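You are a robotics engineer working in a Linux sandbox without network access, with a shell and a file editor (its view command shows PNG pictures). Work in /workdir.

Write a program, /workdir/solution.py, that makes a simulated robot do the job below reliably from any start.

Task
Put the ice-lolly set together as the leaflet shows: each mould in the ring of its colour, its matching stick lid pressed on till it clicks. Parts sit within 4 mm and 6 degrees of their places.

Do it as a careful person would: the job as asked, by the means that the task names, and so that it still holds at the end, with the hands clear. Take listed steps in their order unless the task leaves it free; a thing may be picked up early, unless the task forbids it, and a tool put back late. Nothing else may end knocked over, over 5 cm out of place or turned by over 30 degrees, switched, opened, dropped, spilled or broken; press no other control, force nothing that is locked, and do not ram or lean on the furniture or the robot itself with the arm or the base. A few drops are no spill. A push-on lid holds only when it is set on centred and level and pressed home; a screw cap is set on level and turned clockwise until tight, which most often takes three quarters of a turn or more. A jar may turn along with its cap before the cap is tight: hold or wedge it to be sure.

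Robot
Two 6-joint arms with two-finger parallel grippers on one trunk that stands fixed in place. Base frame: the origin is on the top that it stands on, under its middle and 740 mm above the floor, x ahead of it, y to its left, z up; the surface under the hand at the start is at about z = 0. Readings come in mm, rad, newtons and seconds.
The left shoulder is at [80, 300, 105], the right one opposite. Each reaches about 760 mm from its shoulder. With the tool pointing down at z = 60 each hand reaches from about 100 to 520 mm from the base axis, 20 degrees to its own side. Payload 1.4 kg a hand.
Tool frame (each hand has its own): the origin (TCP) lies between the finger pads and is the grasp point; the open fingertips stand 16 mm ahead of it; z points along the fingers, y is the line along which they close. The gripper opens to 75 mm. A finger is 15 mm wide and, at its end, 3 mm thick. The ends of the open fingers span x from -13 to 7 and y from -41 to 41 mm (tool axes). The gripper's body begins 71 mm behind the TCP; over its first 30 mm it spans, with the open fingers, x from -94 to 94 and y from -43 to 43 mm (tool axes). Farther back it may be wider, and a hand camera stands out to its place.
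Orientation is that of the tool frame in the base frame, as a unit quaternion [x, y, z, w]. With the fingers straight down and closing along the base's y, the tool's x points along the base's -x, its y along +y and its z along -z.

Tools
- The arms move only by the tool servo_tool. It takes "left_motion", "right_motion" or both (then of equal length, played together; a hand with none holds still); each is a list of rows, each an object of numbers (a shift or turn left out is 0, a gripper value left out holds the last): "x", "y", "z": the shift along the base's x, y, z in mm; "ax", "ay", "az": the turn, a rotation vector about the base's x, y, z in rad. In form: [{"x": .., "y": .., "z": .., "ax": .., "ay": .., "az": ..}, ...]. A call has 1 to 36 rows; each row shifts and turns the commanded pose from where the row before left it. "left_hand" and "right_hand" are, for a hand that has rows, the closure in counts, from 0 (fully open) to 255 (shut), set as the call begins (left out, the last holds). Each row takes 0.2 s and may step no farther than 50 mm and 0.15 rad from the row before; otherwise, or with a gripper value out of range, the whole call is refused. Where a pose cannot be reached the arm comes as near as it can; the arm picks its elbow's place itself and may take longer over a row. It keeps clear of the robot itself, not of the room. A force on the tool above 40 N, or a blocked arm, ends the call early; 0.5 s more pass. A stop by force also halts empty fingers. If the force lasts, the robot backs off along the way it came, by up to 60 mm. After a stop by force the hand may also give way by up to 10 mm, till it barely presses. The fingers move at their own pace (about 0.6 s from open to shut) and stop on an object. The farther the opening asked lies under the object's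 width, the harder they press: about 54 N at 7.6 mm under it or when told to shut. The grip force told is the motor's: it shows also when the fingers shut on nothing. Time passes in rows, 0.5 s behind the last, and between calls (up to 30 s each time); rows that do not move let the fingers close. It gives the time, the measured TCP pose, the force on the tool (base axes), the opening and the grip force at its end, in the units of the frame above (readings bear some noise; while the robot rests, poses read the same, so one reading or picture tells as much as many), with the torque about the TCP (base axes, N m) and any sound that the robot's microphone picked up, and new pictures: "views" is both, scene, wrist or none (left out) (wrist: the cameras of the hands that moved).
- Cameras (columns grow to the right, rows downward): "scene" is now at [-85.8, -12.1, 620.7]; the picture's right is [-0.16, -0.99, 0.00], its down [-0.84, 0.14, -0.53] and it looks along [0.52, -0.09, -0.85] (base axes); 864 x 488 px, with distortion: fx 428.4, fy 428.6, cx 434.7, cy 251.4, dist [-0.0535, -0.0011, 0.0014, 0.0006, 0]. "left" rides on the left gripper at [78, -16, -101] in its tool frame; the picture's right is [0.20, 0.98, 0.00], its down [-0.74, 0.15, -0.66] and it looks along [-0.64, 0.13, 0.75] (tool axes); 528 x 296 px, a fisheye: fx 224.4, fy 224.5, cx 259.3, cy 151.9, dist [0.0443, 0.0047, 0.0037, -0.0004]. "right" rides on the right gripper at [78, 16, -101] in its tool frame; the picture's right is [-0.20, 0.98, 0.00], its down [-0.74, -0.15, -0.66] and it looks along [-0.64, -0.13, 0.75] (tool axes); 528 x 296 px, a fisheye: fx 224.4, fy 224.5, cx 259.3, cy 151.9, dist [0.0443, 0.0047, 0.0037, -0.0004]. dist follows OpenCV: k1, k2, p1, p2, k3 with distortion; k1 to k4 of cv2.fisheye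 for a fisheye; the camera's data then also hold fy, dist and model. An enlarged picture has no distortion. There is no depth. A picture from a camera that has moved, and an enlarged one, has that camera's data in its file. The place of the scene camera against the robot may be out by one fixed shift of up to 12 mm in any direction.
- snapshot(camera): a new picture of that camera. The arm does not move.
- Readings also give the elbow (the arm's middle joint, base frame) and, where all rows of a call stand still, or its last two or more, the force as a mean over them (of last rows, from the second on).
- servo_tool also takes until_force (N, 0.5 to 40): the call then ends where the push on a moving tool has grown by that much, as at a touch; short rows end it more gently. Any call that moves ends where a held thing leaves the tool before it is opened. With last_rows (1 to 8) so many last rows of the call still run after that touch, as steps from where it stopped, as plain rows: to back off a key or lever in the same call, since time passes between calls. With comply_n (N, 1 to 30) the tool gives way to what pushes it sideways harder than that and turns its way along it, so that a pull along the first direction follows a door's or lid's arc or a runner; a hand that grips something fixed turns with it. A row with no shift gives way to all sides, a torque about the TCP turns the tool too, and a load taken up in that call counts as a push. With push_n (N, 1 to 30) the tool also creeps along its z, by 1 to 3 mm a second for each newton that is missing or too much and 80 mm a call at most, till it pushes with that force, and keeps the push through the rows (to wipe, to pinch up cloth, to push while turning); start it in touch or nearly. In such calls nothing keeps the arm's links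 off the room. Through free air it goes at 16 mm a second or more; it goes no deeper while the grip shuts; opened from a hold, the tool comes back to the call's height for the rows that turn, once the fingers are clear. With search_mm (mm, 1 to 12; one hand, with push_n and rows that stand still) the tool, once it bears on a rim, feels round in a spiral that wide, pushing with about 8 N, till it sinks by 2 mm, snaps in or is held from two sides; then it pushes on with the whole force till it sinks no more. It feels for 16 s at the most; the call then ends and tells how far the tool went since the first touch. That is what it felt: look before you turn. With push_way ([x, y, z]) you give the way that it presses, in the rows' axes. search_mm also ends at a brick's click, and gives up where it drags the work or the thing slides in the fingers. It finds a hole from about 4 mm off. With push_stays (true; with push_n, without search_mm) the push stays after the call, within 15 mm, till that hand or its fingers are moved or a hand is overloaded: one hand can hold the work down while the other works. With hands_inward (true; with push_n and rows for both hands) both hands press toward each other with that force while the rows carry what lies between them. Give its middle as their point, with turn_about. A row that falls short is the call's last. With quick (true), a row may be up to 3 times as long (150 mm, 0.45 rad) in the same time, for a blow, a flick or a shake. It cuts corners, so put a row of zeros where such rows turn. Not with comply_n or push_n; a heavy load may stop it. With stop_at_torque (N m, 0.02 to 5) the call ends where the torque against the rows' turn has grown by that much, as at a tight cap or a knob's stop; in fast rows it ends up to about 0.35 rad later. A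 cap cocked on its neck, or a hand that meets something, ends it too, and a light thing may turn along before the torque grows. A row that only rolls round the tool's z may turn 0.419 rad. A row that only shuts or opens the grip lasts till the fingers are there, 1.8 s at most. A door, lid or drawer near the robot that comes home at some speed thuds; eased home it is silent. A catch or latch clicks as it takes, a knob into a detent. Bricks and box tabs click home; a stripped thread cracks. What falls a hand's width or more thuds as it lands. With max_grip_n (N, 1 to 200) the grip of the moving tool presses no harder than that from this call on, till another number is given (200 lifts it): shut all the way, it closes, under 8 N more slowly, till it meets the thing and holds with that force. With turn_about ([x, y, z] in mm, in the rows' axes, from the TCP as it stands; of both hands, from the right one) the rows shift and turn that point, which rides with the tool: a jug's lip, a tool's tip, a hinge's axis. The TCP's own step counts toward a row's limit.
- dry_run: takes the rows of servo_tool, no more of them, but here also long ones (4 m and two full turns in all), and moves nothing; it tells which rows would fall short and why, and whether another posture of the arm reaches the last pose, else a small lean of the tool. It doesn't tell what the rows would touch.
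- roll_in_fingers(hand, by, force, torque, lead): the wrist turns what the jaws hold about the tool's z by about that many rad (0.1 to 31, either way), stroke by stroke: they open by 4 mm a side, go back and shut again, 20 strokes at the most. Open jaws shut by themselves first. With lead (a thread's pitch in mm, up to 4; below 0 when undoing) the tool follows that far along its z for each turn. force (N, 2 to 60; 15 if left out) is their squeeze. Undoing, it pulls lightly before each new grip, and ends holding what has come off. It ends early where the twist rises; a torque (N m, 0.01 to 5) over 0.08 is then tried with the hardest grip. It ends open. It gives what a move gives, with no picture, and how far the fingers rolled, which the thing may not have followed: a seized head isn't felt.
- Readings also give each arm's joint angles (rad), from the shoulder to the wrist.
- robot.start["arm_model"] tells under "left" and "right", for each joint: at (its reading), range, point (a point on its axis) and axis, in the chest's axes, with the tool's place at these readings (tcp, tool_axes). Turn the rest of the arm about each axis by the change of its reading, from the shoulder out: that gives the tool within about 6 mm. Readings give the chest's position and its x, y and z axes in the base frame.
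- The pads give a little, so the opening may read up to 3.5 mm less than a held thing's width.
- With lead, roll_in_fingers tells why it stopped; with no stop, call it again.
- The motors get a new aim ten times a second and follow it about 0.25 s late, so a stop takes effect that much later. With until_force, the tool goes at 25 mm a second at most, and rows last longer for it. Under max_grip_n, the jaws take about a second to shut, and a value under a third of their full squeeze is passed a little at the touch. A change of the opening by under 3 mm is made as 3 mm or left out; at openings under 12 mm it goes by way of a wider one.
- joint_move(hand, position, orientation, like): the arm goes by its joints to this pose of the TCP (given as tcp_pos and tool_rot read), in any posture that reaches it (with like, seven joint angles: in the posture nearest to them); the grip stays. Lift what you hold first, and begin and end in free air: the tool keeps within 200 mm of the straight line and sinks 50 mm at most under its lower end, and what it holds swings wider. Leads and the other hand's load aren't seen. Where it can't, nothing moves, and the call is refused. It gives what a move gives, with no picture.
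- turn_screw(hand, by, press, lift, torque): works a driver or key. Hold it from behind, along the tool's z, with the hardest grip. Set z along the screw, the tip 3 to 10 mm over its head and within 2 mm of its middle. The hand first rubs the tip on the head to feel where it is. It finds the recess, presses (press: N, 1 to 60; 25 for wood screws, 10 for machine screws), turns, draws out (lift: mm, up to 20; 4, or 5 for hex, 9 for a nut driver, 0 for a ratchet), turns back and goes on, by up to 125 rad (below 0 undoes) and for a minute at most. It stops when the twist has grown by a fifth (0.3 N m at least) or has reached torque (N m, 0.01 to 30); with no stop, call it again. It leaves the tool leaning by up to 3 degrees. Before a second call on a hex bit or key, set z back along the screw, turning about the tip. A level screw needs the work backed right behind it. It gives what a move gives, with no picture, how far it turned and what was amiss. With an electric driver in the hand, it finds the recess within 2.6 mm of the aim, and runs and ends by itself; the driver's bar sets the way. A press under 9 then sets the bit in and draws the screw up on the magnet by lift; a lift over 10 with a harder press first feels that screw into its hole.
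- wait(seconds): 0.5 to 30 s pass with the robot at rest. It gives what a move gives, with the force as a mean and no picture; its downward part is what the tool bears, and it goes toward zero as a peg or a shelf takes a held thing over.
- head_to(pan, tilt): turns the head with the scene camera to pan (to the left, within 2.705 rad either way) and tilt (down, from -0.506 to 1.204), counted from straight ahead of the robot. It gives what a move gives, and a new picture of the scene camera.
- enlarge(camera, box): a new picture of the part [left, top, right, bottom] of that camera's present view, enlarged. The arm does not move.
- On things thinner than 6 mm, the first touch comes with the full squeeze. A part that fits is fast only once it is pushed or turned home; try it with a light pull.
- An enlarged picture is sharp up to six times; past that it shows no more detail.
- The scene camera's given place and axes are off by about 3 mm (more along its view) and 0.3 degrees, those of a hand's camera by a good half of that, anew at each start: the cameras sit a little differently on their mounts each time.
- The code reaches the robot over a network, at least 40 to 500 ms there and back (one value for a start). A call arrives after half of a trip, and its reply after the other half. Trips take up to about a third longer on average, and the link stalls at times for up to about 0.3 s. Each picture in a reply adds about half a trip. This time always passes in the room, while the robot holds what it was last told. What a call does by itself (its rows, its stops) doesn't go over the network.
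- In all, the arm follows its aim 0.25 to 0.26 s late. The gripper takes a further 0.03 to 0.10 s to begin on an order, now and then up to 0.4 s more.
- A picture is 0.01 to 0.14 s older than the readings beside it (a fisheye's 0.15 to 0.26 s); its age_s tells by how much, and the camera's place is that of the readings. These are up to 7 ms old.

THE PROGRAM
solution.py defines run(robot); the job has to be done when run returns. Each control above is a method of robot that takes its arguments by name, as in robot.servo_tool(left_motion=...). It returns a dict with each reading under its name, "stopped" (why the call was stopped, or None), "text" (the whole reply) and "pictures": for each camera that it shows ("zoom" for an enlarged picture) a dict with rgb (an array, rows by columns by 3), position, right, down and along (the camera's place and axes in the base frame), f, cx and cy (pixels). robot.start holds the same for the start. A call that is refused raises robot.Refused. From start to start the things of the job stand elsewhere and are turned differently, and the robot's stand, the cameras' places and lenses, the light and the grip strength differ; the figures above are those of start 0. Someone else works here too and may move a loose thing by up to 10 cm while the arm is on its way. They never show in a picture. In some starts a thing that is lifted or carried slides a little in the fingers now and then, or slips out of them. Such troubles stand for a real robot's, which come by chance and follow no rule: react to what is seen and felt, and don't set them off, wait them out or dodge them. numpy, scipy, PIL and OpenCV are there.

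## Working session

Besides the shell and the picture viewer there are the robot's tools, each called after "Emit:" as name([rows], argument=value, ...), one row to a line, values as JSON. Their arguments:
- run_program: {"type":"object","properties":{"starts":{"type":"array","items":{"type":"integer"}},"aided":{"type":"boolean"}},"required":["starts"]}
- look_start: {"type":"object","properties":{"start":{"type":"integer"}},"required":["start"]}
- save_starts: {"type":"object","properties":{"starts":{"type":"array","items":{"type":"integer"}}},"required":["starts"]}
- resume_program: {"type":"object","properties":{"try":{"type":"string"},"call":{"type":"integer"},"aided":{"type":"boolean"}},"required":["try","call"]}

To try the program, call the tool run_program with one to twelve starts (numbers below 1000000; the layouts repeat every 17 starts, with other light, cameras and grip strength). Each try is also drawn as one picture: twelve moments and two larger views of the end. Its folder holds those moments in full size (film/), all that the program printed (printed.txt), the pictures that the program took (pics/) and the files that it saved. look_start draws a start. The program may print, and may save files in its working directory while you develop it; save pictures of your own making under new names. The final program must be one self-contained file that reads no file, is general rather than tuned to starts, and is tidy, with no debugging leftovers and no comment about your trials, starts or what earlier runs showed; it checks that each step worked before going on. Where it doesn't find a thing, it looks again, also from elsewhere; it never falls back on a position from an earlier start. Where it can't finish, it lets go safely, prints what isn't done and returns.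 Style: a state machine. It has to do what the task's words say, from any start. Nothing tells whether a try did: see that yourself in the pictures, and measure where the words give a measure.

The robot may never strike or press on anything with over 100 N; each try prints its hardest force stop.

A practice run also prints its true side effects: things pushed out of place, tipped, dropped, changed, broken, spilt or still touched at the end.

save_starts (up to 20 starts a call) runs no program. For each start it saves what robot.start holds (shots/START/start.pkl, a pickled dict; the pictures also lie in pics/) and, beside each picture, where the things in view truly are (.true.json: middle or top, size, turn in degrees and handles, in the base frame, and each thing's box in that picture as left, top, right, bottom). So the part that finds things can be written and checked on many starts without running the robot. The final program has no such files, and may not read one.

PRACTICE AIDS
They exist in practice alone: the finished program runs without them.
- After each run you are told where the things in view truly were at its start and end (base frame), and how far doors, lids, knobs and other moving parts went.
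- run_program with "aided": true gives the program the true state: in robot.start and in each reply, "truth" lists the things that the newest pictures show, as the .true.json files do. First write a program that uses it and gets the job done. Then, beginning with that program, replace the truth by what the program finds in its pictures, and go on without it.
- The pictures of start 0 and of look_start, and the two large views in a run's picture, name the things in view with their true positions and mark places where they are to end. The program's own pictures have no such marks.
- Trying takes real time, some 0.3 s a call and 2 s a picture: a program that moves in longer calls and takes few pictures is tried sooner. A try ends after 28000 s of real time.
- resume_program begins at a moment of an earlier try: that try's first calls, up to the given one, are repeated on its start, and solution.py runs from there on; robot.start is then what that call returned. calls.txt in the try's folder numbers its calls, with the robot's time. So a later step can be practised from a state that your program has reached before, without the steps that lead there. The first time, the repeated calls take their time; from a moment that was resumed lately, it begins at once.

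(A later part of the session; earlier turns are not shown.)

```bash
cd /workdir; cat src/p3_vision.py
```

```text
# ---------------------------------------------------------------------------
# Pictures
# ---------------------------------------------------------------------------

# Lowest and highest hue and least saturation, after white balance.
HUES = {"red": (-14, 11, 0.45), "orange": (14, 34, 0.58), "yellow": (37, 64, 0.48),
        "green": (85, 142, 0.36), "blue": (207, 234, 0.42), "purple": (250, 300, 0.36),
        "teal": (150, 206, 0.13)}

# Shading makes a coloured edge look this many pixels too far in.
EDGE_SHADE = 0.25


def white_of(rgb):
    """The colour of the table top, which is the brightest large thing in view."""
    image = cv2.blur(rgb, (5, 5)).reshape(-1, 3).astype(float)
    grey = image.mean(1)
    low, high = np.percentile(grey, [85, 98])
    return np.median(image[(grey >= low) & (grey <= high)], axis=0)


def camera_pose(picture):
    T = np.eye(4)
    u, _, vt = np.linalg.svd(np.stack([picture["right"], picture["down"], picture["along"]], 1))
    T[:3, :3], T[:3, 3] = u @ vt, picture["position"]
    return T


class View:
    """A white-balanced picture with its camera's lens and pose."""

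    def __init__(self, picture, white, T):
        self.T = T
        self.image = picture["rgb"].astype(np.float32) / np.float32(white)
        self.size = np.array(self.image.shape[1::-1])
        self.focal = np.array([picture["f"], picture.get("fy", picture["f"])], float)
        self.centre = np.array([picture["cx"], picture["cy"]], float) - 0.5
        self.model = picture.get("model")
        self.dist = np.asarray(picture.get("dist", ()), float)
        self.hsv = cv2.cvtColor(cv2.GaussianBlur(self.image, (0, 0), 0.9), cv2.COLOR_RGB2HSV)
        self.masks, self.edges = {}, {}

    def project(self, points):
        x, y, z = np.moveaxis(apply(inv(self.T), points), -1, 0)
        k = self.dist
        if self.model == "fisheye":
            r = np.hypot(x, y) + 1e-9
            t = np.minimum(np.arctan2(r, z), 1.7)
            scale = t * (1 + k[0] * t ** 2 + k[1] * t ** 4 + k[2] * t ** 6 + k[3] * t ** 8) / r
            x, y = x * scale, y * scale
        else:
            x, y = x / np.maximum(z, 1.0), y / np.maximum(z, 1.0)
            if self.model:
                r = np.minimum(x * x + y * y, 3.0)
                scale = 1 + k[0] * r + k[1] * r ** 2 + k[4] * r ** 3
                x, y = (x * scale + 2 * k[2] * x * y + k[3] * (r + 2 * x * x),
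                        y * scale + k[2] * (r + 2 * y * y) + 2 * k[3] * x * y)
        return np.stack([x, y], -1) * self.focal + self.centre

    def rays(self, pixels):
        xy = (np.asarray(pixels, float).reshape(-1, 2) - self.centre) / self.focal
        k = self.dist
        if self.model == "fisheye":
            seen = t = norm(xy) + 1e-9
            for _ in range(8):
                t = seen / (1 + k[0] * t ** 2 + k[1] * t ** 4 + k[2] * t ** 6 + k[3] * t ** 8)
            local = np.c_[xy * (np.sin(t) / seen)[:, None], np.cos(t)]
        else:
            if self.model:
                xy = cv2.undistortPoints(xy[:, None], np.eye(3), k)[:, 0]
            local = np.c_[xy, np.ones(len(xy))]
        return unit(local) @ self.T[:3, :3].T

    def on_level(self, pixels, z):
        """Where the pixels' rays meet the level plane at height z."""
        d = self.rays(pixels)
        return self.T[:3, 3] + d * ((z - self.T[2, 3]) / np.minimum(d[:, 2], -0.02))[:, None]

    def shows(self, pixels, border=3):
        inside = np.all((pixels >= border) & (pixels <= self.size - 1 - border), axis=-1)
        if self.model == "fisheye":
            inside &= norm(pixels - self.centre) < 250
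        return inside

    def sample(self, image, pixels):
        pixels = np.asarray(pixels, np.float32)
        return cv2.remap(image, pixels[..., 0], pixels[..., 1], cv2.INTER_LINEAR, borderMode=cv2.BORDER_REPLICATE)

    def mask(self, colour):
        if colour not in self.masks:
            low, high, saturation = HUES[colour]
            h, s, v = np.moveaxis(self.hsv, -1, 0)
            found = ((h - low) % 360 <= high - low) & (s > saturation) & (s * v > 0.03)
            found = cv2.medianBlur(found.astype(np.uint8), 3)
            self.masks[colour] = cv2.morphologyEx(found, cv2.MORPH_CLOSE, np.ones((3, 3), np.uint8))
        return self.masks[colour]

    def silhouette(self, members):
        """A mask of the members' silhouette, cut to its bounds, and the pixel of its first corner."""
        hulls = [np.clip(self.project(corners), -3e3, 6e3) for _, shape, T in members for corners in shape.corners(T, 24)]
        low, high = (np.clip(f(np.vstack(hulls), 0) + d, 0, self.size).astype(int) for f, d in ((np.min, -1), (np.max, 2)))
        image = np.zeros(np.maximum(high - low, 1)[::-1], np.uint8)
        for hull in hulls if np.all(high > low) else ():
            cv2.fillConvexPoly(image, cv2.convexHull(np.round((hull - low) * 8).astype(np.int32)), 1, shift=3)
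        return image, low

    def covered(self, members, grow=0):
        """A mask of the whole picture that marks the members and some pixels round them."""
        image = np.zeros(self.image.shape[:2], np.uint8)
        if members:
            patch, low = self.silhouette(members)
            rows, columns = np.nonzero(patch)
            image[rows + low[1], columns + low[0]] = 1
        return cv2.dilate(image, np.ones((2 * grow + 1,) * 2, np.uint8))

    def outline(self, colour):
        """Rays along the edges of a colour."""
        if colour not in self.edges:
            self.edges[colour] = self.edge(colour)
        return self.grazing(*self.edges[colour])

    def edge(self, colour):
        """Points along the edges of a colour, placed to a fraction of a pixel, their normals, and which border a hole.

        A glossy part pales toward its rim, so the edge is the sharpest step at or a little outside the mask.
        """
        contours, nesting = cv2.findContours(self.mask(colour), cv2.RETR_CCOMP, cv2.CHAIN_APPROX_NONE)
        rows = [np.zeros((0, 6))]
        for k, contour in enumerate(contours):
            c, hole = contour[:, 0].astype(float), nesting[0, k, 3] >= 0
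            if len(c) >= (60 if hole else 14):
                along = sum(np.roll(c, -n, 0) - np.roll(c, n, 0) for n in range(1, 5 + len(c) // 150))
                reach = 4 + (colour != "teal") * min(0.04 * np.sqrt(cv2.contourArea(contour)), 12)
                rows.append(np.c_[c, unit(np.c_[-along[:, 1], along[:, 0]]), np.tile((reach, hole), (len(c), 1))])
        rows = np.vstack(rows)
        rows = rows[self.shows(rows[:, :2])][::8 if colour == "teal" else 2]
        points, normals, reach, inner = rows[:, :2], rows[:, 2:4], rows[:, 4], rows[:, 5] > 0
        if len(rows) == 0:
            return points, normals, inner
        steps = np.arange(-3.5, reach.max() + 0.01, 0.25)
        strip = self.sample(self.image, points[:, None] + np.minimum(steps, reach[:, None])[..., None] * normals[:, None])
        chroma = strip - 0.7 * strip.mean(-1, keepdims=True)
        level = np.einsum("nkc,nc->nk", chroma, unit(chroma[:, 2:7].mean(1) - chroma[:, -7:-2].mean(1)))
        fall = level[:, :-4] - level[:, 4:]
        near_peak = np.abs(steps[2:-2] - steps[2:-2][fall.argmax(1)][:, None]) <= 1.5
        weight = near_peak * np.maximum(fall - 0.5 * fall.max(1, keepdims=True), 0) + 1e-9
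        return points + (weight @ steps[2:-2] / weight.sum(1) + EDGE_SHADE)[:, None] * normals, normals, inner

    def grazing(self, points, normals, inner=False):
        rays = outward = np.zeros((0, 3))
        if len(points):
            rays = self.rays(points)
            outward = self.rays(points + normals) - rays
        return Outline(np.tile(self.T[:3, 3], (len(rays), 1)), rays, unit(outward), norm(outward), np.resize(inner, len(rays)))


class Outline:
    """Rays that graze a thing: origin, direction, outward normal, the angle of one pixel, and if it borders a hole."""

    def __init__(self, *columns):
        self.origin, self.ray, self.outward, self.pixel, self.inner = self.columns = columns

    def __len__(self):
        return len(self.ray)

    def __getitem__(self, index):
        return Outline(*(column[index] for column in self.columns))


# ---------------------------------------------------------------------------
# Fitting shapes to outlines
# ---------------------------------------------------------------------------

def body_gaps(body, T, outlines):
    """ray_gap for a rigid group of (colour, shape, pose) members, with each ray's noise and agreement."""
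    out = []
    for colour, outline in outlines.items():
        members = [shape.ray_gap(T @ local, outline) for c, shape, local in body if c == colour and len(outline)]
        if members:
            gap, normal, point = (np.array(x) for x in zip(*members))
            pick = gap.argmin(0), np.arange(len(outline))
            gap, normal, point = gap[pick], normal[pick], point[pick]
            noise = np.hypot(0.35 * outline.pixel * norm(point - outline.origin), 0.08)
            out.append((gap, normal, point, noise, np.sum(normal * outline.outward, 1)))
    if not out:
        return np.zeros(0), np.zeros((0, 3)), np.zeros((0, 3)), np.zeros(0), np.zeros(0)
    return [np.concatenate(x) for x in zip(*out)]


class Fit:
    """A fitted pose, with the rays that agree with it and its uncertainty (shift, turn)."""

    def __init__(self, T, gap, noise, good, information):
        self.T, self.gap, self.noise, self.good, self.information = T, gap, noise, good, information
        self.count = int(good.sum())
        self.share = self.count / max(len(good), 1)

    def doubt(self):
        return np.sqrt(np.diag(np.linalg.inv(self.information)))


def fit_body(body, T, outlines, slack, scales=(12, 8, 5, 3, 2, 1.2, 0.7, 0.4, 0.3, 0.3)):
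    """Moves a body until its silhouette meets the outlines.

    slack is how far it may be expected to move: three shifts of its origin and three turns.
    """
    prior, stiffness = T, np.diag(1 / np.square(slack))
    for scale in scales:
        gap, normal, point, noise, agreement = body_gaps(body, T, outlines)
        width = np.maximum(scale, 2.5 * noise)
        weight = (agreement > (0.3 if scale > 4 else 0.8)) / (1 + (gap / width) ** 2) ** 2
        weight = weight / np.maximum(2.5 * noise, 0.3 * scale) ** 2
        J = np.c_[normal, np.cross(point - T[:3, 3], normal)]
        information = J.T @ (weight[:, None] * J) + stiffness
        strayed = step_between(prior, T)
        step = np.linalg.solve(information, J.T @ (weight * gap) - stiffness @ strayed)
        T = stepped(T, step * min(1.0, 0.35 / (norm(step[3:]) + 1e-9)))
    gap, _, _, noise, agreement = body_gaps(body, T, outlines)
    return Fit(T, gap, noise, (np.abs(gap) < np.maximum(3 * noise, 0.5)) & (agreement > 0.8), information)


def outlines_near(members, view, reach, rivals=(), floor=-np.inf):
    """The outlines above floor that pass within reach (mm) of members of their colour and are not a rival's."""
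    outlines = {}
    for colour in {colour for colour, _, _ in members if colour in HUES}:
        outline = view.outline(colour)
        if len(outline):
            gap, _, point, _, agreement = body_gaps(members, HERE, {colour: outline})
            near = (gap < reach) & (point[:, 2] > floor) & (~outline.inner | (gap > -6) & (agreement > 0.7))
            for c, shape, T in rivals:
                if c == colour:
                    near &= np.abs(shape.ray_gap(T, outline)[0]) > np.minimum(np.abs(gap), 2.5)
            outlines[colour] = outline[np.flatnonzero(near)[::max(1, near.sum() // 150)]]
    return outlines


def members_of(things, *without):
    return [member for thing in things if thing not in without for member in thing.placed()]


def fit_thing(thing, view, slack, reach=15.0, among=(), floor=-np.inf, pivot=0.0):
    """Fits a thing near its present pose. Its slack counts from the point at height pivot on its axis."""
    scales = [scale for scale in (20, 12, 8, 5, 3, 2, 1.2, 0.7, 0.4, 0.3, 0.3) if scale < reach]
    outlines = outlines_near(thing.placed(), view, reach, members_of(among, thing), floor)
    fit = fit_body(thing.placed(pose(-pivot * EZ)), thing.T @ pose(pivot * EZ), outlines, slack, scales)
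    fit.T = fit.T @ pose(-pivot * EZ)
    return fit


def stitch(tiles):
    """Joins enlarged pictures of one camera pose into one large pinhole picture."""
    f = float(np.median([tile["f"] for tile in tiles]))
    corners = np.array([(np.array(corner) - (t["cx"], t["cy"])) * f / t["f"]
                        for t in tiles for corner in ((0, 0), t["rgb"].shape[1::-1])])
    centre = -corners.min(0)
    size = tuple(int(n) for n in corners.max(0) + centre)
    rgb = np.zeros(size[::-1] + (3,), np.uint8)
    for tile in tiles:
        scale = f / tile["f"]
        offset = centre - 0.5 - scale * (np.array([tile["cx"], tile["cy"]]) - 0.5)
        M = np.array([[scale, 0, offset[0]], [0, scale, offset[1]]])
        cv2.warpAffine(tile["rgb"], M, size, rgb, cv2.INTER_LINEAR, cv2.BORDER_TRANSPARENT)
    return dict(tiles[0], rgb=rgb, f=f, cx=centre[0], cy=centre[1])
```

```bash
cd /workdir; cat src/p4_finding.py
```

```text
# ---------------------------------------------------------------------------
# Finding the furniture, the stand and the plate in a picture of the whole table
# ---------------------------------------------------------------------------

ON_TABLE = (8, 8, 0.01, 1e-5, 1e-5, 0.1)


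def dots(start, end, spacing=12.0):
    return np.linspace(start, end, 2 + int(norm(np.subtract(end, start)) / spacing))


def border(box, grow, spacing=20.0):
    """Points round the upper face of a box, that far outside its edge."""
    (a, b, _), (c, d, z) = box.low - grow, box.high + (grow, grow, 0)
    corners = [(a, b, z), (c, b, z), (c, d, z), (a, d, z)]
    return np.vstack([dots(corners[k - 1], corners[k], spacing) for k in range(4)])


def search_level(view, feature, wanted, unwanted, centre, spans, steps):
    """The level pose at which a feature image is highest on some points and lowest on others."""
    probes = np.vstack([wanted, unwanted])
    weights = np.r_[np.full(len(wanted), 1 / len(wanted)), np.full(len(unwanted), -1 / len(unwanted))]
    feature = cv2.GaussianBlur(feature.astype(np.float32), (0, 0), 1.5)
    steps = np.array(steps, float)
    for _ in range(4):
        xs, ys, yaws = (c + np.arange(-s, s + 1e-6, d) for c, s, d in zip(centre, spans, steps))
        grid = np.array(list(product(xs, ys, [0.0])))
        scores = np.array([view.sample(feature, view.project(grid[:, None] + apply(spin(2, yaw), probes))) @ weights
                           for yaw in yaws])
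        k, n = np.unravel_index(scores.argmax(), scores.shape)
        centre, spans, steps = (grid[n, 0], grid[n, 1], yaws[k]), 1.5 * steps * (np.array(spans) > 0), steps / 2
    return flat_pose(centre[0], centre[1], 0, centre[2]), float(scores.max())


def find_table(view):
    """The table's corner between the two walls."""
    bare = (view.hsv[..., 1] < 0.08) & (view.hsv[..., 2] > 0.3)
    inside, outside = ([*dots((-g, g, 0), (-g, 1100, 0), 40), *dots((-g, g, 0), (-500, g, 0), 25)] for g in (9, -9))
    return Thing("table", search_level(view, bare, inside, outside, (780, -700, 0), (160, 260, 0), (10, 10, 1))[0])


def find_leaflet(view):
    """The leaflet, by the lines between its panels."""
    grey = view.image.mean(-1)
    lines = cv2.morphologyEx(cv2.GaussianBlur(grey, (0, 0), 1), cv2.MORPH_BLACKHAT, np.ones((9, 9)))
    lines = cv2.dilate(np.clip(lines / (grey + 0.1), 0, 0.1) * 10, np.ones((3, 3)))
    tilt = MODELS["leaflet"][0][2]

    def grid(shift):
        upright = [dots((0, y + shift, 10), (0, y + shift, 200), 24) for y in np.linspace(-203, 203, 5)]
        level = [dots((0, -200, z + shift), (0, 200, z + shift), 24) for z in (8, 136)]
        return apply(tilt, np.vstack(upright + level))

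    T, score = search_level(view, lines, grid(0), grid(9), (590, -30, 0), (110, 260, rad(12)), (5, 5, rad(2)))
    return Thing("leaflet", T) if score > 0.15 else None


def find_basket(view):
    """The washing basket, by the cloth that shows over its near wall."""
    count, labels, stats, _ = cv2.connectedComponentsWithStats(view.mask("teal") * (view.hsv[..., 1] > 0.5))
    cloth = 1 + np.argmax(stats[1:, cv2.CC_STAT_AREA]) if count > 1 else 0
    if not cloth or stats[cloth, cv2.CC_STAT_AREA] < (view.focal[0] / 20) ** 2:
        return None
    points = view.on_level(np.argwhere(labels == cloth)[::20, ::-1], 90)
    return Thing("basket", flat_pose(np.median(points[:, 0]) + 25, np.percentile(points[:, 1], 1) + 70, 0, 0))


def find_rack(view, kind, side):
    thing = Thing(kind, HERE)
    board, roof = thing.members[0][1], thing.members[1][1]
    centre = (360, side * 290, 0)
    eye = view.T[:3, 3] - centre
    inside = np.vstack([border(board, -8), border(roof, -8)])
    outside = np.vstack([border(board, 14) - (0, 0, 8), border(roof, 14)])
    beside = np.all([np.isinf(box.ray_hit(HERE, eye, unit(outside - eye))) for _, box, _ in thing.members], 0)
    thing.T, score = search_level(view, view.mask("teal") * (view.hsv[..., 1] < 0.5), inside, outside[beside],
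                                  centre, (140, 260, rad(36)), (14, 14, rad(6)))
    thing.T = fit_thing(thing, view, ON_TABLE, 10).T
    return thing if score > 0.3 else None


def levelling(view, racks):
    """The small move of the camera that puts the racks on the table top; rounded edges make them look 1 mm lower."""
    if not racks:
        return HERE
    feet = np.array([fit_thing(rack, view, (10, 10, 15, 0.003, 0.003, 0.05), 10).T[:3, 3] for rack in racks])
    middle = feet.mean(0)
    across = feet[:, 1] - middle[1]
    slope = across @ feet[:, 2] / (across @ across + 200.0 ** 2)
    return shifted(turned(HERE, -slope * EX, middle), -(middle[2] + 1) * EZ)


def centring(view):
    """The small move of the camera that puts the arms' dark foot plates where they stand."""
    def rim(grow):
        points = np.vstack([apply(T, border(foot, grow, 8.0)) for _, foot, T in MODELS["robot"][1:]])
        return points[np.abs(points[:, 1]) < 255]

    dark = np.clip(0.8 - view.hsv[..., 2], 0, 0.4)
    return inv(search_level(view, dark, rim(-1.5), rim(1.5), (0, 0, 0), (22, 22, rad(0.8)), (2, 2, rad(0.4)))[0])


def steel_outline(view, T):
    """The stand's edge against the table, looked for near where the pose puts it."""
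    hull = cv2.convexHull(np.float32(view.project(MODELS["stand"][0][1].corners(T)[0])))[:, 0].astype(float)
    sides = [(dots(a, b, 6)[2:-2], unit(b - a)) for a, b in zip(hull, np.roll(hull, -1, 0))]
    points = np.vstack([p for p, _ in sides])
    normals = np.vstack([np.tile((d[1], -d[0]), (len(p), 1)) for p, d in sides])
    steps = np.arange(-12, 16, 0.5)
    pixels = points[:, None] + steps[:, None] * normals[:, None]
    grey, saturation = view.sample(view.image, pixels).mean(-1), view.sample(view.hsv, pixels)[..., 1]
    beyond = np.min([np.roll(grey, -k, 1) for k in range(3, 13)], 0)
    rise = (beyond - np.roll(grey, 3, 1))[:, 3:-13]
    rows, at = np.arange(len(points)), rise.argmax(1) + 3
    window = at[:, None] + np.arange(-3, 6)
    near = grey[rows[:, None], window]
    share = np.clip((near - near[:, :1]) / (near[:, -1:] - near[:, :1] + 1e-6), 0, 1)
    points = points + (steps[window[:, -1]] - 0.5 * (share.sum(1) - 0.5))[:, None] * normals
    good = (rise.max(1) > 0.1) & (saturation[rows, at + 8] < 0.1) & (saturation[rows, at - 3] < 0.3) & view.shows(points)
    return view.grazing(points[good], normals[good])


def pin_contrast(view, T, x, radius):
    """How sharply the sides and the top of a pin of that radius show at that end of the stand."""
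    top = apply(T, (x, 0, PIN_TOP))
    toward = unit((top - view.T[:3, 3]) * (1, 1, 0))
    turns = np.r_[np.full(6, -np.pi / 2), np.linspace(-1.2, 1.2, 6), np.full(6, np.pi / 2)]
    outward = np.cos(turns)[:, None] * toward + np.sin(turns)[:, None] * np.cross(EZ, toward)
    drop = np.r_[np.linspace(13, 3, 6), np.full(6, 2.0), np.linspace(3, 13, 6)]
    best = 0.0
    for shift in product(np.arange(-1.5, 1.6, 0.5), repeat=2):
        rims = top + (*shift, 0) - drop[:, None] * EZ + np.multiply.outer((radius - 0.8, radius + 0.8), outward)
        inner, outer = view.sample(view.image, view.project(rims)).mean(-1)
        best = max(best, float(np.mean(np.sqrt(np.abs(np.log((inner + 0.02) / (outer + 0.02)))))))
    return best


def fit_stand(view, T):
    for scales in ((6, 4, 2, 1), (1, 0.7, 0.5)):
        fit = fit_body(MODELS["stand"][:1], T, {"steel": steel_outline(view, T)}, ON_TABLE, scales)
        T = fit.T
    return fit


def thick_pin_lead(view, T):
    """Positive if the thick pin is at the +x end of the pose."""
    return sum(np.sign(x) * (pin_contrast(view, T, x, PIN_RADII[1]) - pin_contrast(view, T, x, PIN_RADII[0]))
               for x in (-PIN_X, PIN_X))


def find_stand(view):
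    _, saturation, value = np.moveaxis(view.hsv, -1, 0)
    dark = np.clip(0.95 - value, 0, 0.45) * (saturation < 0.25) * (1 - view.mask("teal")) * (value > 0.15)
    base = MODELS["stand"][0][1]
    T, _ = search_level(view, dark, np.vstack([border(base, -9), border(base, -40)]), border(base, 12),
                        (330, -50, 0), (150, 280, rad(90)), (14, 14, rad(7.5)))
    fit = fit_stand(view, T)
    if fit.count < 50:
        return None
    return Thing("stand", fit.T if thick_pin_lead(view, fit.T) > 0 else fit.T @ spin(2, np.pi))


def blobs(mask, least):
    """The pixels (column, row) of each connected patch of a mask, the largest first."""
    _, labels, stats, _ = cv2.connectedComponentsWithStats(mask)
    return [np.argwhere(labels[top:top + height, left:left + width] == k)[:, ::-1] + (left, top)
            for k, (left, top, width, height, area) in sorted(enumerate(stats), key=lambda item: -item[1][4])
            if k and area >= least]


def find_plate(view):
    """The plate, by the pair of coloured patches that best explains its other rings."""
    turns = np.linspace(0, 2 * np.pi, 12, endpoint=False)
    band = 23 * np.c_[np.cos(turns), np.sin(turns), 0 * turns]
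    middles = {colour: [(p.min(0) + p.max(0)) / 2 for p in blobs(view.mask(colour), (view.focal[0] / 70) ** 2)[:4]]
               for colour in COLOURS}
    best, most = None, 0.0
    for (first, second), z in product(combinations(COLOURS, 2), (12, PLATE_TOP)):
        step = np.subtract(RINGS[second], RINGS[first])
        for pixels in product(middles[first], middles[second]):
            a, b = view.on_level(pixels, z)
            if abs(norm(b - a) / norm(step) - 1) < 0.12:
                T = pose((a + b) / 2, EZ * (np.arctan2(*(b - a)[1::-1]) - np.arctan2(*step[::-1])))
                T = T @ pose((*-np.add(RINGS[first], RINGS[second]) / 2, 0))
                seen = sum(view.sample(view.mask(colour), view.project(apply(T, band + (*xy, 0)))[None]).mean()
                           for colour, xy in RINGS.items())
                if seen > most:
                    best, most = T, seen
    if most < 2.0:
        return None
    plate = Thing("plate", best)
    plate.T = fit_thing(plate, view, (15, 15, 25, 0.15, 0.15, 0.15)).T
    return plate


# ---------------------------------------------------------------------------
# Finding moulds and lids
# ---------------------------------------------------------------------------

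AT_REST = (12, 12, 0.7, 0.012, 0.012, 0.3)
LEANING = (8, 8, 3, 0.25, 0.25, 0.25)
NEARBY = (4, 4, 3, 0.04, 0.04, 0.12)


def surfaces(things):
    """The level faces that something can lie on."""
    return [(shape, T) for thing in things if thing.kind in ("table", "mould rack", "lid rack", "stand", "plate")
            for _, shape, T in thing.placed() if isinstance(shape, Box) and min(shape.half[:2]) > 50]


def resting_pose(kind, tilt, yaw):
    """A part's pose on a level face at z = 0, with its middle over the origin."""
    part = Thing(kind, spin(2, yaw) @ spin(1, rad(tilt)))
    return shifted(part.T, -np.r_[part.middle()[:2], part.shape.lowest(part.T)[2]])


RESTING = {kind: [resting_pose(kind, tilt, yaw) for tilt in tilts
                  for yaw in (np.arange(20) * np.pi / 10 if tilt % 180 else [0.0])]
           for kind, tilts in (("mould", (0, 73, 86.3, 180)), ("lid", (71, 112.4, 127)))}
SKINS = {kind: shape.skin(4.0) for kind, shape in SHAPES.items() if kind in KINDS}


def alike(A, B, distance, angle):
    """Whether two poses of a round part are nearly the same."""
    return norm(A[:3, 3] - B[:3, 3]) < distance and angle_between(A[:3, 2], B[:3, 2]) < angle


class Sight:
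    """A view with what is known to stand in it, to tell where a part should show and does not."""

    STRIDE = 4

    def __init__(self, view, things, halo=2):
        self.view, self.things = view, things
        grid = np.stack(np.meshgrid(*(np.arange(0, n, self.STRIDE) for n in view.size)), -1)
        rays = view.rays(grid)
        boxes = [(shape, T) for thing in things if thing.kind not in ("table", "robot")
                 for _, shape, T in thing.placed() if isinstance(shape, Box) and apply(T, shape.high)[2] > 20]
        depth = np.min([np.full(len(rays), 1e4)] + [box.ray_hit(T, view.T[:3, 3], rays) for box, T in boxes], 0)
        self.depth = cv2.erode(np.float32(depth.reshape(grid.shape[:2])), np.ones((2, 2)))
        self.furniture = Obstacles([member for thing in things if not thing.shape for member in thing.placed()])
        coloured = np.any([view.mask(colour) for colour in COLOURS], 0)
        hiding = coloured | (view.hsv[..., 2] < 0.3) & (view.mask("teal") == 0)
        self.bare = 1 - cv2.dilate(hiding.astype(np.uint8), np.ones((2 * halo + 1,) * 2))

    def missing(self, points, pixels):
        """Which points ought to be in plain sight where there is only background."""
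        view = self.view
        free = view.sample(self.depth, pixels / self.STRIDE) + 3 > norm(points - view.T[:3, 3])
        return free & view.shows(pixels) & (view.sample(self.bare, pixels) > 0)

    def unexplained(self, colour, slack=3.0):
        """The pixels of a colour that lie farther than slack (mm) from all known things."""
        view = self.view
        known = [member for thing in self.things for member in thing.placed() if member[0] == colour]
        mask = view.mask(colour) * (1 - view.covered(known, 1 + int(slack * view.focal[0] / view.T[2, 3] / 1.4)))
        paper = view.covered([member for thing in self.things if thing.kind == "leaflet" for member in thing.placed()])
        _, labels = cv2.connectedComponents(mask)
        off_paper = np.bincount(labels[(mask > 0) & (paper == 0)], minlength=labels.max() + 1) > 0
        return cv2.morphologyEx(off_paper[labels].astype(np.uint8), cv2.MORPH_OPEN, np.ones((2, 2)))

    def agreement(self, part, mask):
        """How many pixels of the part show in the mask, and how many should but do not."""
        view = self.view
        patch, low = view.silhouette(part.placed())
        pixels = np.argwhere(patch)[::3, ::-1] + low
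        if len(pixels) == 0:
            return 0.0, 0.0
        points = view.T[:3, 3] + (norm(part.middle() - view.T[:3, 3]) + 5) * view.rays(pixels)
        return 3.0 * mask[pixels[:, 1], pixels[:, 0]].sum(), 3.0 * self.missing(points[None], pixels[None]).sum()

    def confirms(self, thing):
        """Whether nothing in the view speaks against a thing being where it is believed to be."""
        if thing.shape:
            shown, missing = self.agreement(thing, self.view.mask(thing.colour))
            return missing <= 0.2 * shown + 0.1 * self.view.silhouette(thing.placed())[0].sum()
        if thing.kind == "plate":
            fit = fit_thing(thing, self.view, NEARBY, 8, self.things)
        elif thing.kind == "stand" and not any(other.seated for other in self.things):
            fit = fit_stand(self.view, thing.T)
        else:
            return True
        distance, angle = apart(fit.T, thing.T)
        return fit.count > 20 and fit.share > 0.35 and distance < 4 and angle < 0.04

    def unrest(self, part):
        """How far a part is sunk into the furniture or, if it lies on its side, how far its rim floats."""
        skin = SKINS[part.kind]
        gaps = self.furniture.clearance(apply(part.T, skin)[:, None], 0.0, 10.0)
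        floating = gaps[np.hypot(skin[:, 0], skin[:, 1]) > 20].min() if abs(part.T[2, 2]) < 0.9 else 0.0
        return max(-gaps.min(), 0.6 * floating)

    def guesses(self, kind, patch, mask, count):
        """Distinct resting poses that put the most of a part on a patch and the least on background."""
        view, shape = self.view, SHAPES[kind]
        eye, ray = view.T[:3, 3], view.rays(patch.mean(0))[0]
        across = axial_pose(eye, ray)[:3, :2]
        cells = np.stack(np.meshgrid(*[np.arange(-52, 53) * 2.0] * 2), -1) @ across.T
        ranked = []
        for face, T in surfaces(self.things):
            level = apply(T, face.high * EZ)[2] + 22
            centre = view.on_level(patch.mean(0), level)[0]
            if level > eye[2] - 20 or face.distance(apply(inv(T), centre - 22 * EZ)) > 50:
                continue
            pixels = view.project(centre + cells)
            feature = np.float32(view.sample(mask, pixels) - 0.8 * self.missing(centre + cells, pixels))
            for rest in RESTING[kind]:
                rest = shifted(rest, centre - 22 * EZ)
                stamp = np.zeros((61, 61), np.float32)
                for corners in shape.corners(rest, 12):
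                    flat = (corners - eye) @ across / ((corners - eye) @ ray)[:, None] * norm(centre - eye)
                    cv2.fillConvexPoly(stamp, cv2.convexHull(np.int32(flat * 4 + 240)), 1.0, shift=3)
                _, score, _, (column, row) = cv2.minMaxLoc(cv2.matchTemplate(feature, stamp, cv2.TM_CCORR))
                place = view.on_level(pixels[row + 30, column + 30], level)[0]
                if np.all(np.abs(apply(inv(T), place) - face.middle)[:2] < face.half[:2] + 10):
                    ranked.append((score / norm(centre - eye) ** 2 * (1 if rest[2, 2] < 0.99 else 1.1), shifted(rest, place - centre)))
        chosen = []
        for _, T in sorted(ranked, key=lambda item: -item[0]):
            if len(chosen) < count and not any(alike(T, C, 9, 0.6) for C in chosen) and self.unrest(Thing(kind, T)) < 3.2:
                chosen.append(T)
        if kind == "lid":
            seats = [t.T @ pose((x, y, LID_RACK_TOP)) for t in self.things if t.kind == "lid rack" for x, y, _ in LID_HOLES]
            seats += [t.T for t in self.things if t.kind == "mould"]
            chosen += [T for T in seats if norm(np.cross(T[:3, 3] - eye, ray)) < 30]
        return chosen

    def locate(self, kind, colour, mask):
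        """The best explanation of some of the mask by a part, at rest or leaning on something, and its merit (mm2)."""
        results = [(0.0, None, 0.0)]
        for patch in blobs(mask, 30)[:3]:
            for T in self.guesses(kind, patch, mask, 6):
                for slack, weight in ((AT_REST, 1.0), (LEANING, 0.85)):
                    part = Thing(kind, T, colour)
                    fit = fit_thing(part, self.view, slack, 12, self.things)
                    T = part.T = fit.T
                    shown, missing = self.agreement(part, mask)
                    merit = weight * (shown - 2 * missing) * (0.3 + 0.7 * fit.share) / max(1, self.unrest(part) - 1.5)
                    results.append((merit, part, shown))
                    if fit.share > 0.85 or merit < 0.2 * max(result[0] for result in results):
                        break
        merit, part, shown = max(results, key=lambda result: result[0])
        if part:
            rival = max(m for m, other, _ in results if other is None or not alike(other.T, part.T, 14, 0.35))
            pixel = (norm(part.middle() - self.view.T[:3, 3]) / self.view.focal[0]) ** 2
            part.sure = shown * pixel > 700 and merit > max(1.1 * rival, 0.55 * shown)
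            merit *= pixel
        return part, merit

    def find_parts(self, colour, kinds):
        """Those of a colour's missing parts that the view shows."""
        mask, found, kinds = self.unexplained(colour), [], list(kinds)
        while kinds:
            part, merit = max((self.locate(kind, colour, mask) for kind in kinds), key=lambda result: result[1])
            if merit < 25:
                break
            found.append(part)
            kinds.remove(part.kind)
            mask = mask * (1 - self.view.covered(part.placed(), 3))
        return found
```

```bash
cd /workdir; cat src/p5_arm.py
```

```text
# ---------------------------------------------------------------------------
# An arm. Its joint readings are off by some degrees, so it is calibrated from
# its own camera's pictures. Joint vectors are readings; poses are true ones.
# ---------------------------------------------------------------------------

class Trouble(Exception):
    """A step did not go as planned."""


OPEN = 75.0
MISHAPS = ("out of reach", "leant on")

# Slices of a finger: place along the tool's z, reach along its -x, thickness.
FINGER = ((14.5, 9, 3), (7, 13, 4.4), (0, 17, 5.5), (-10, 25, 8), (-20, 33, 11), (-31, 43, 16), (-45, 58, 23),
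          (-64, 94, 29))

# Spheres round the links: frame, centre, radius.
LINKS = ([(1, (0, 0, z), 52) for z in (140, 200, 264)] + [(2, (-60, 0, z), 50) for z in (15, 60, 125, 190, 245)]
         + [(3, (0, 0, 60), 45), (3, (-64, 0, WRIST), 44)])
UPPER_LINK = Box((-31, -40, -31), (31, 40, UPPER_ARM))
PEDESTAL = Round([(80, 38), (0, 38)])

# How stiffly the motors hold the joints (N mm a rad).
STIFFNESS = np.array([300.0, 300.0, 300.0, 15.0, 15.0, 15.0]) * 1000
JOINT_AXES = (2, 1, 1, 1, 0, 2)

# How far friction makes each joint trail its command, and the tool (shift, turn).
FRICTION = np.array([2.0, 5.0, 3.0, 10.0, 10.0, 8.0]) / 1000
TRAIL = np.repeat([2.0, 0.008], 3)

# Expected errors of the six joints, of the base (shift, turn) and of the camera's mount (shift, turn).
ERROR_SPREAD = np.r_[np.repeat([0.015, 0.045], 3), 9.0, 9.0, 4.0, np.repeat([0.003, 1.0, 0.003], 3)]


def gripper_spheres(hand):
    """Spheres round the shut gripper: x, y, z, radius and the side to which each moves as it opens."""
    y = 18 if hand == "right" else -18
    return np.array([(x, side * thick / 2, z, thick / 2, side) for z, back, thick in FINGER
                     for x in np.linspace(thick / 2 - back, 7 - thick / 2, 4) for side in (-1, 1)]
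                    + [(x, y, -89, 17, 0) for x in (-80, -55, -30, -5) for y in (-33, 0, 33)]
                    + [(-44, 0, z, 36, 0) for z in (-115, -145, -175)]
                    + [(x, y * x / 86, -122, 15, 0) for x in (5, 30, 55)] + [(86, y, -113, 24, 0)])


class Arm:
    def __init__(self, robot, hand):
        self.robot, self.hand = robot, hand
        self.read(robot.start)
        self.target, self.lead, self.aim = self.q, np.zeros(6), forward(hand, self.q)
        self.lens = robot.start["pictures"][hand]
        self.white = white_of(self.lens["rgb"])
        self.mount = inv(self.aim) @ camera_pose(self.lens)
        self.gripper = gripper_spheres(hand)
        self.opening, self.clicks, self.came_by = OPEN, 0, []
        self.error, self.marks = np.zeros(18), []

    def read(self, reply):
        self.q = joints_from_reading(self.hand, reply[f"{self.hand}_joint angles"])
        self.gap = reply[f"{self.hand}_finger_gap"]
        self.force = np.array(reply[f"{self.hand}_ft_force"])

    def base(self):
        return shifted(turned(HERE, self.error[9:12], ARM_BASE[self.hand]), self.error[6:9])

    def tool(self, q=None):
        return self.base() @ forward(self.hand, (self.q if q is None else q) + self.error[:6])

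    def mount_fix(self):
        return shifted(turned(HERE, self.error[15:], self.mount[:3, 3]), self.error[12:15])

    def camera(self, q=None):
        return self.tool(q) @ self.mount_fix() @ self.mount

    def solve(self, T):
        """Joint readings for tool poses, and how far (rad) they stay inside their ranges."""
        q, room = inverse(self.hand, inv(self.base()) @ T)
        q = q - self.error[:6]
        return q, np.minimum(room, np.minimum(q - JOINT_LOW, JOINT_HIGH - q).min(-1))

    def gripper_points(self, opening):
        return self.gripper[:, :3] + np.multiply.outer(opening, self.gripper[:, 4] / 2)[..., None] * EY

    def frames(self, q):
        """The frames of the links. The error of the base belongs to the hand's readings, not to the shoulder."""
        frames = link_frames(self.hand, q + self.error[:6])
        return frames[:2] + [self.base() @ frame for frame in frames[2:]]

    def spheres(self, q, opening):
        """Centres and radii of the spheres round the links and the gripper, and the frames of the links."""
        frames = self.frames(q)
        links = np.stack([frames[k][..., :3, :] @ (*centre, 1) for k, centre, _ in LINKS], -2)
        centres = np.concatenate([links, apply(frames[-1], self.gripper_points(opening))], -2)
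        return centres, np.r_[[radius for _, _, radius in LINKS], self.gripper[:, 3]], frames

    def members(self):
        """The arm as an obstacle to the other one."""
        centres, radii, _ = self.spheres(self.q, OPEN)
        blocks = [*zip(centres[:len(LINKS)], radii), *((apply(self.tool(), (0, 0, z)), 100) for z in (-130, -60))]
        blocks.append((ARM_BASE[self.hand] + 70 * EZ, 70))
        return [(None, Round([(r, r), (-r, r)]), pose(centre)) for centre, r in blocks]

    # Moving

    def run(self, path, **options):
        """Plays a list of joint vectors, one a row, and tells why it stopped early, if it did."""
        for first in range(0, len(path), 36):
            rows = []
            for T in forward(self.hand, np.array(path[first:first + 36])):
                aim = stepped(T, self.lead)
                rows.append(dict(zip(("x", "y", "z", "ax", "ay", "az"), step_between(self.aim, aim).tolist())))
                self.aim = aim
            reply = self.robot.servo_tool(**{f"{self.hand}_motion": rows}, **options)
            self.read(reply)
            self.clicks += any(line.startswith("heard") and ("snap" in line or "click" in line)
                               for line in reply["text"].splitlines())
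            stop = reply["stopped"] or next((words for words in MISHAPS if words in reply["text"]), None)
            if stop:
                self.target, self.lead, self.aim = self.q, np.zeros(6), forward(self.hand, self.q)
                return stop
        self.target = path[-1]
        return None

    def move(self, path, **options):
        stop = self.run(path, **options)
        if stop:
            raise Trouble(f"the {self.hand} arm was stopped: {stop}")

    def sweep(self, corners):
        """Moves along straight lines between joint vectors, slowing down at each."""
        path, start, self.lead = [], self.target, self.lead - np.clip(self.lead, -TRAIL, TRAIL)
        for end in corners:
            fine = forward(self.hand, np.linspace(start, end, 31))
            effort = np.maximum(norm(np.diff(fine[:, :3, 3], axis=0)) / 44, norm(rotvec(fine[1:] @ inv(fine[:-1]))) / 0.135)
            effort = np.r_[0, np.cumsum(np.maximum(effort, np.abs(end - start).max() / 30 / 0.15) + 1e-9)]
            t = np.linspace(0, 1, 2 + int(1.55 * effort[-1]))[1:]
            shares = np.interp(t - np.sin(2 * np.pi * t) / (4 * np.pi), effort / effort[-1], np.linspace(0, 1, 31))
            path += list(start + shares[:, None] * (end - start))
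            start = end
        self.came_by = [self.target] + path
        self.move(path + [path[-1]] * 2)
        self.came_by = []

    def retreat(self):
        """Goes back a little along a sweep that was stopped."""
        way, self.came_by = self.came_by, []
        if way:
            self.sweep([way[max(0, np.argmin(norm(np.array(way) - self.q)) - 3)]])

    def glide(self, *poses, step=5.0, touch=None):
        """Moves slowly along straight lines through tool poses, since the soft wrist strays from them at speed.

        With touch (N), it ends where it meets that force, and tells if it did.
        """
        path = [self.target]
        for end in poses:
            start = self.tool(path[-1])
            distance, angle = apart(start, end)
            count = 1 + int(max(distance, 100 * angle) / step)
            q, room = self.solve(blend(start, end, np.arange(1, count + 1) / count))
            if room.min() < -0.01:
                raise Trouble(f"the {self.hand} arm cannot reach that far")
            path += list(q)
        rows = list(path[1:] + FRICTION * np.tanh(np.diff(path, axis=0) / 0.002))
        stop = self.run(rows + [rows[-1], path[-1]], **({"until_force": touch} if touch else {}))
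        if stop and "as was asked" not in stop:
            raise Trouble(f"the {self.hand} arm was stopped: {stop}")
        return bool(stop)

    def miss(self):
        """The shift and turn that are missing to the target."""
        return step_between(forward(self.hand, self.q), forward(self.hand, self.target))

    def settle(self, tolerance=1.3):
        """Leads the command past the target until the soft joints have arrived."""
        for _ in range(3):
            distance, angle = norm(self.miss().reshape(2, 3))
            if max(distance, 110 * angle) < tolerance:
                break
            if distance > 14:
                raise Trouble(f"the {self.hand} hand is caught on something")
            self.lead = self.lead + 0.8 * self.miss()
            self.move([self.target] * 2)

    def strain(self, q, point, force):
        """How far the joints' commands must lie beyond the joints for the tool to push with that force."""
        torques = [np.sum(np.cross(point - frame[..., :3, 3], force) * frame[..., :3, axis], -1)
                   for frame, axis in zip(self.frames(q), JOINT_AXES)]
        return np.stack(torques, -1) / STIFFNESS

    def push(self, point, before, after):
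        """Changes evenly the force with which the tool pushes down at a point."""
        rest = self.target
        start, end = (rest + self.strain(rest, point, -force * EZ) for force in (before, after))
        self.move(list(np.linspace(start, end, 2 + int(np.abs(end - start).sum() / 0.06))[1:]) + [end] * 2)
        self.target = rest

    def set_fingers(self, opening):
        self.opening = min(opening, OPEN)
        self.move([self.target] * 4, **{f"{self.hand}_hand": int(round(255 * (1 - self.opening / OPEN)))})

    # Looking

    def view_of(self, picture):
        return View(picture, self.white, self.tool() @ self.mount_fix() @ inv(forward(self.hand, self.q)) @ camera_pose(picture))

    def look(self):
        return self.view_of(self.robot.snapshot(camera=self.hand)["pictures"][self.hand])

    def look_closely(self, points):
        """An enlarged view of the part of the picture that holds the points."""
        lens = View(self.lens, self.white, self.camera())
        pixels = lens.project(points)
        half = np.clip(np.ptp(pixels, axis=0).max() / 2 + 8, 44, 130)
        middle = np.clip((pixels.min(0) + pixels.max(0)) / 2, half, lens.size - half)
        box = [int(n) for n in np.r_[middle - half, middle + half]]
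        return self.view_of(self.robot.enlarge(camera=self.hand, box=box)["pictures"]["zoom"])

    def learn(self, view, things, doubt):
        """Calibrates on the coloured things in a view, and tells how far (mm) they were from where expected."""
        members = [member for thing in things if thing.sure for member in thing.placed() if member[0] in COLOURS]
        eye, expected = pose(view.T[:3, 3]), view.T
        scales = [scale for scale in (45, 35, 25, 18, 12, 8, 5, 3, 2, 1.5, 1, 1) if scale < 1.2 * doubt]
        fit = fit_body([(colour, shape, inv(eye) @ T) for colour, shape, T in members], eye,
                       outlines_near(members, view, 1.5 * doubt), doubt * np.repeat([0.4, 0.002], 3), scales)
        view.T = eye @ inv(fit.T) @ expected
        to_tool, misses = inv(self.tool() @ self.mount_fix()) @ expected @ inv(view.T), []
        for colour, shape, T in members:
            outlines = outlines_near([(colour, shape, T)], view, 5, [m for m in members if m[2] is not T])
            fit = fit_body([(colour, shape, HERE)], T, outlines, (4, 4, 4, 1e-3, 1e-3, 1e-3), (3, 2, 1, 0.7, 0.5))
            if fit.count >= 20 and fit.share > 0.5 and norm(fit.doubt()[:3]) < 3:
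                middle = shape.height.mean() * EZ
                self.marks.append((self.q, apply(to_tool @ fit.T, middle), apply(T, middle)))
                ray = unit(apply(expected @ inv(view.T) @ fit.T, middle) - expected[:3, 3])
                misses.append(norm(np.cross(ray, apply(T, middle) - expected[:3, 3])))
        if misses:
            self.calibrate()
        view.T = self.camera()
        return float(np.median(misses)) if len(misses) >= 3 else np.inf

    def calibrate(self):
        q, seen, known = (np.array(column) for column in zip(*self.marks))
        sight = seen - self.mount[:3, 3]
        ray, depth_noise = unit(sight), 1.0 + 0.025 * norm(sight)

        def misfit(error):
            self.error = error
            miss = apply(inv(self.tool(q) @ self.mount_fix()), known[:, None])[:, 0] - seen
            along = np.sum(miss * ray, 1)
            miss = np.c_[(miss - along[:, None] * ray) / 1.5, along / depth_noise]
            return np.r_[(miss / (1 + norm(miss)[:, None] ** 2 / 2) ** 0.25).ravel(), error / ERROR_SPREAD]

        self.error = least_squares(misfit, self.error, x_scale=ERROR_SPREAD, max_nfev=25).x
```

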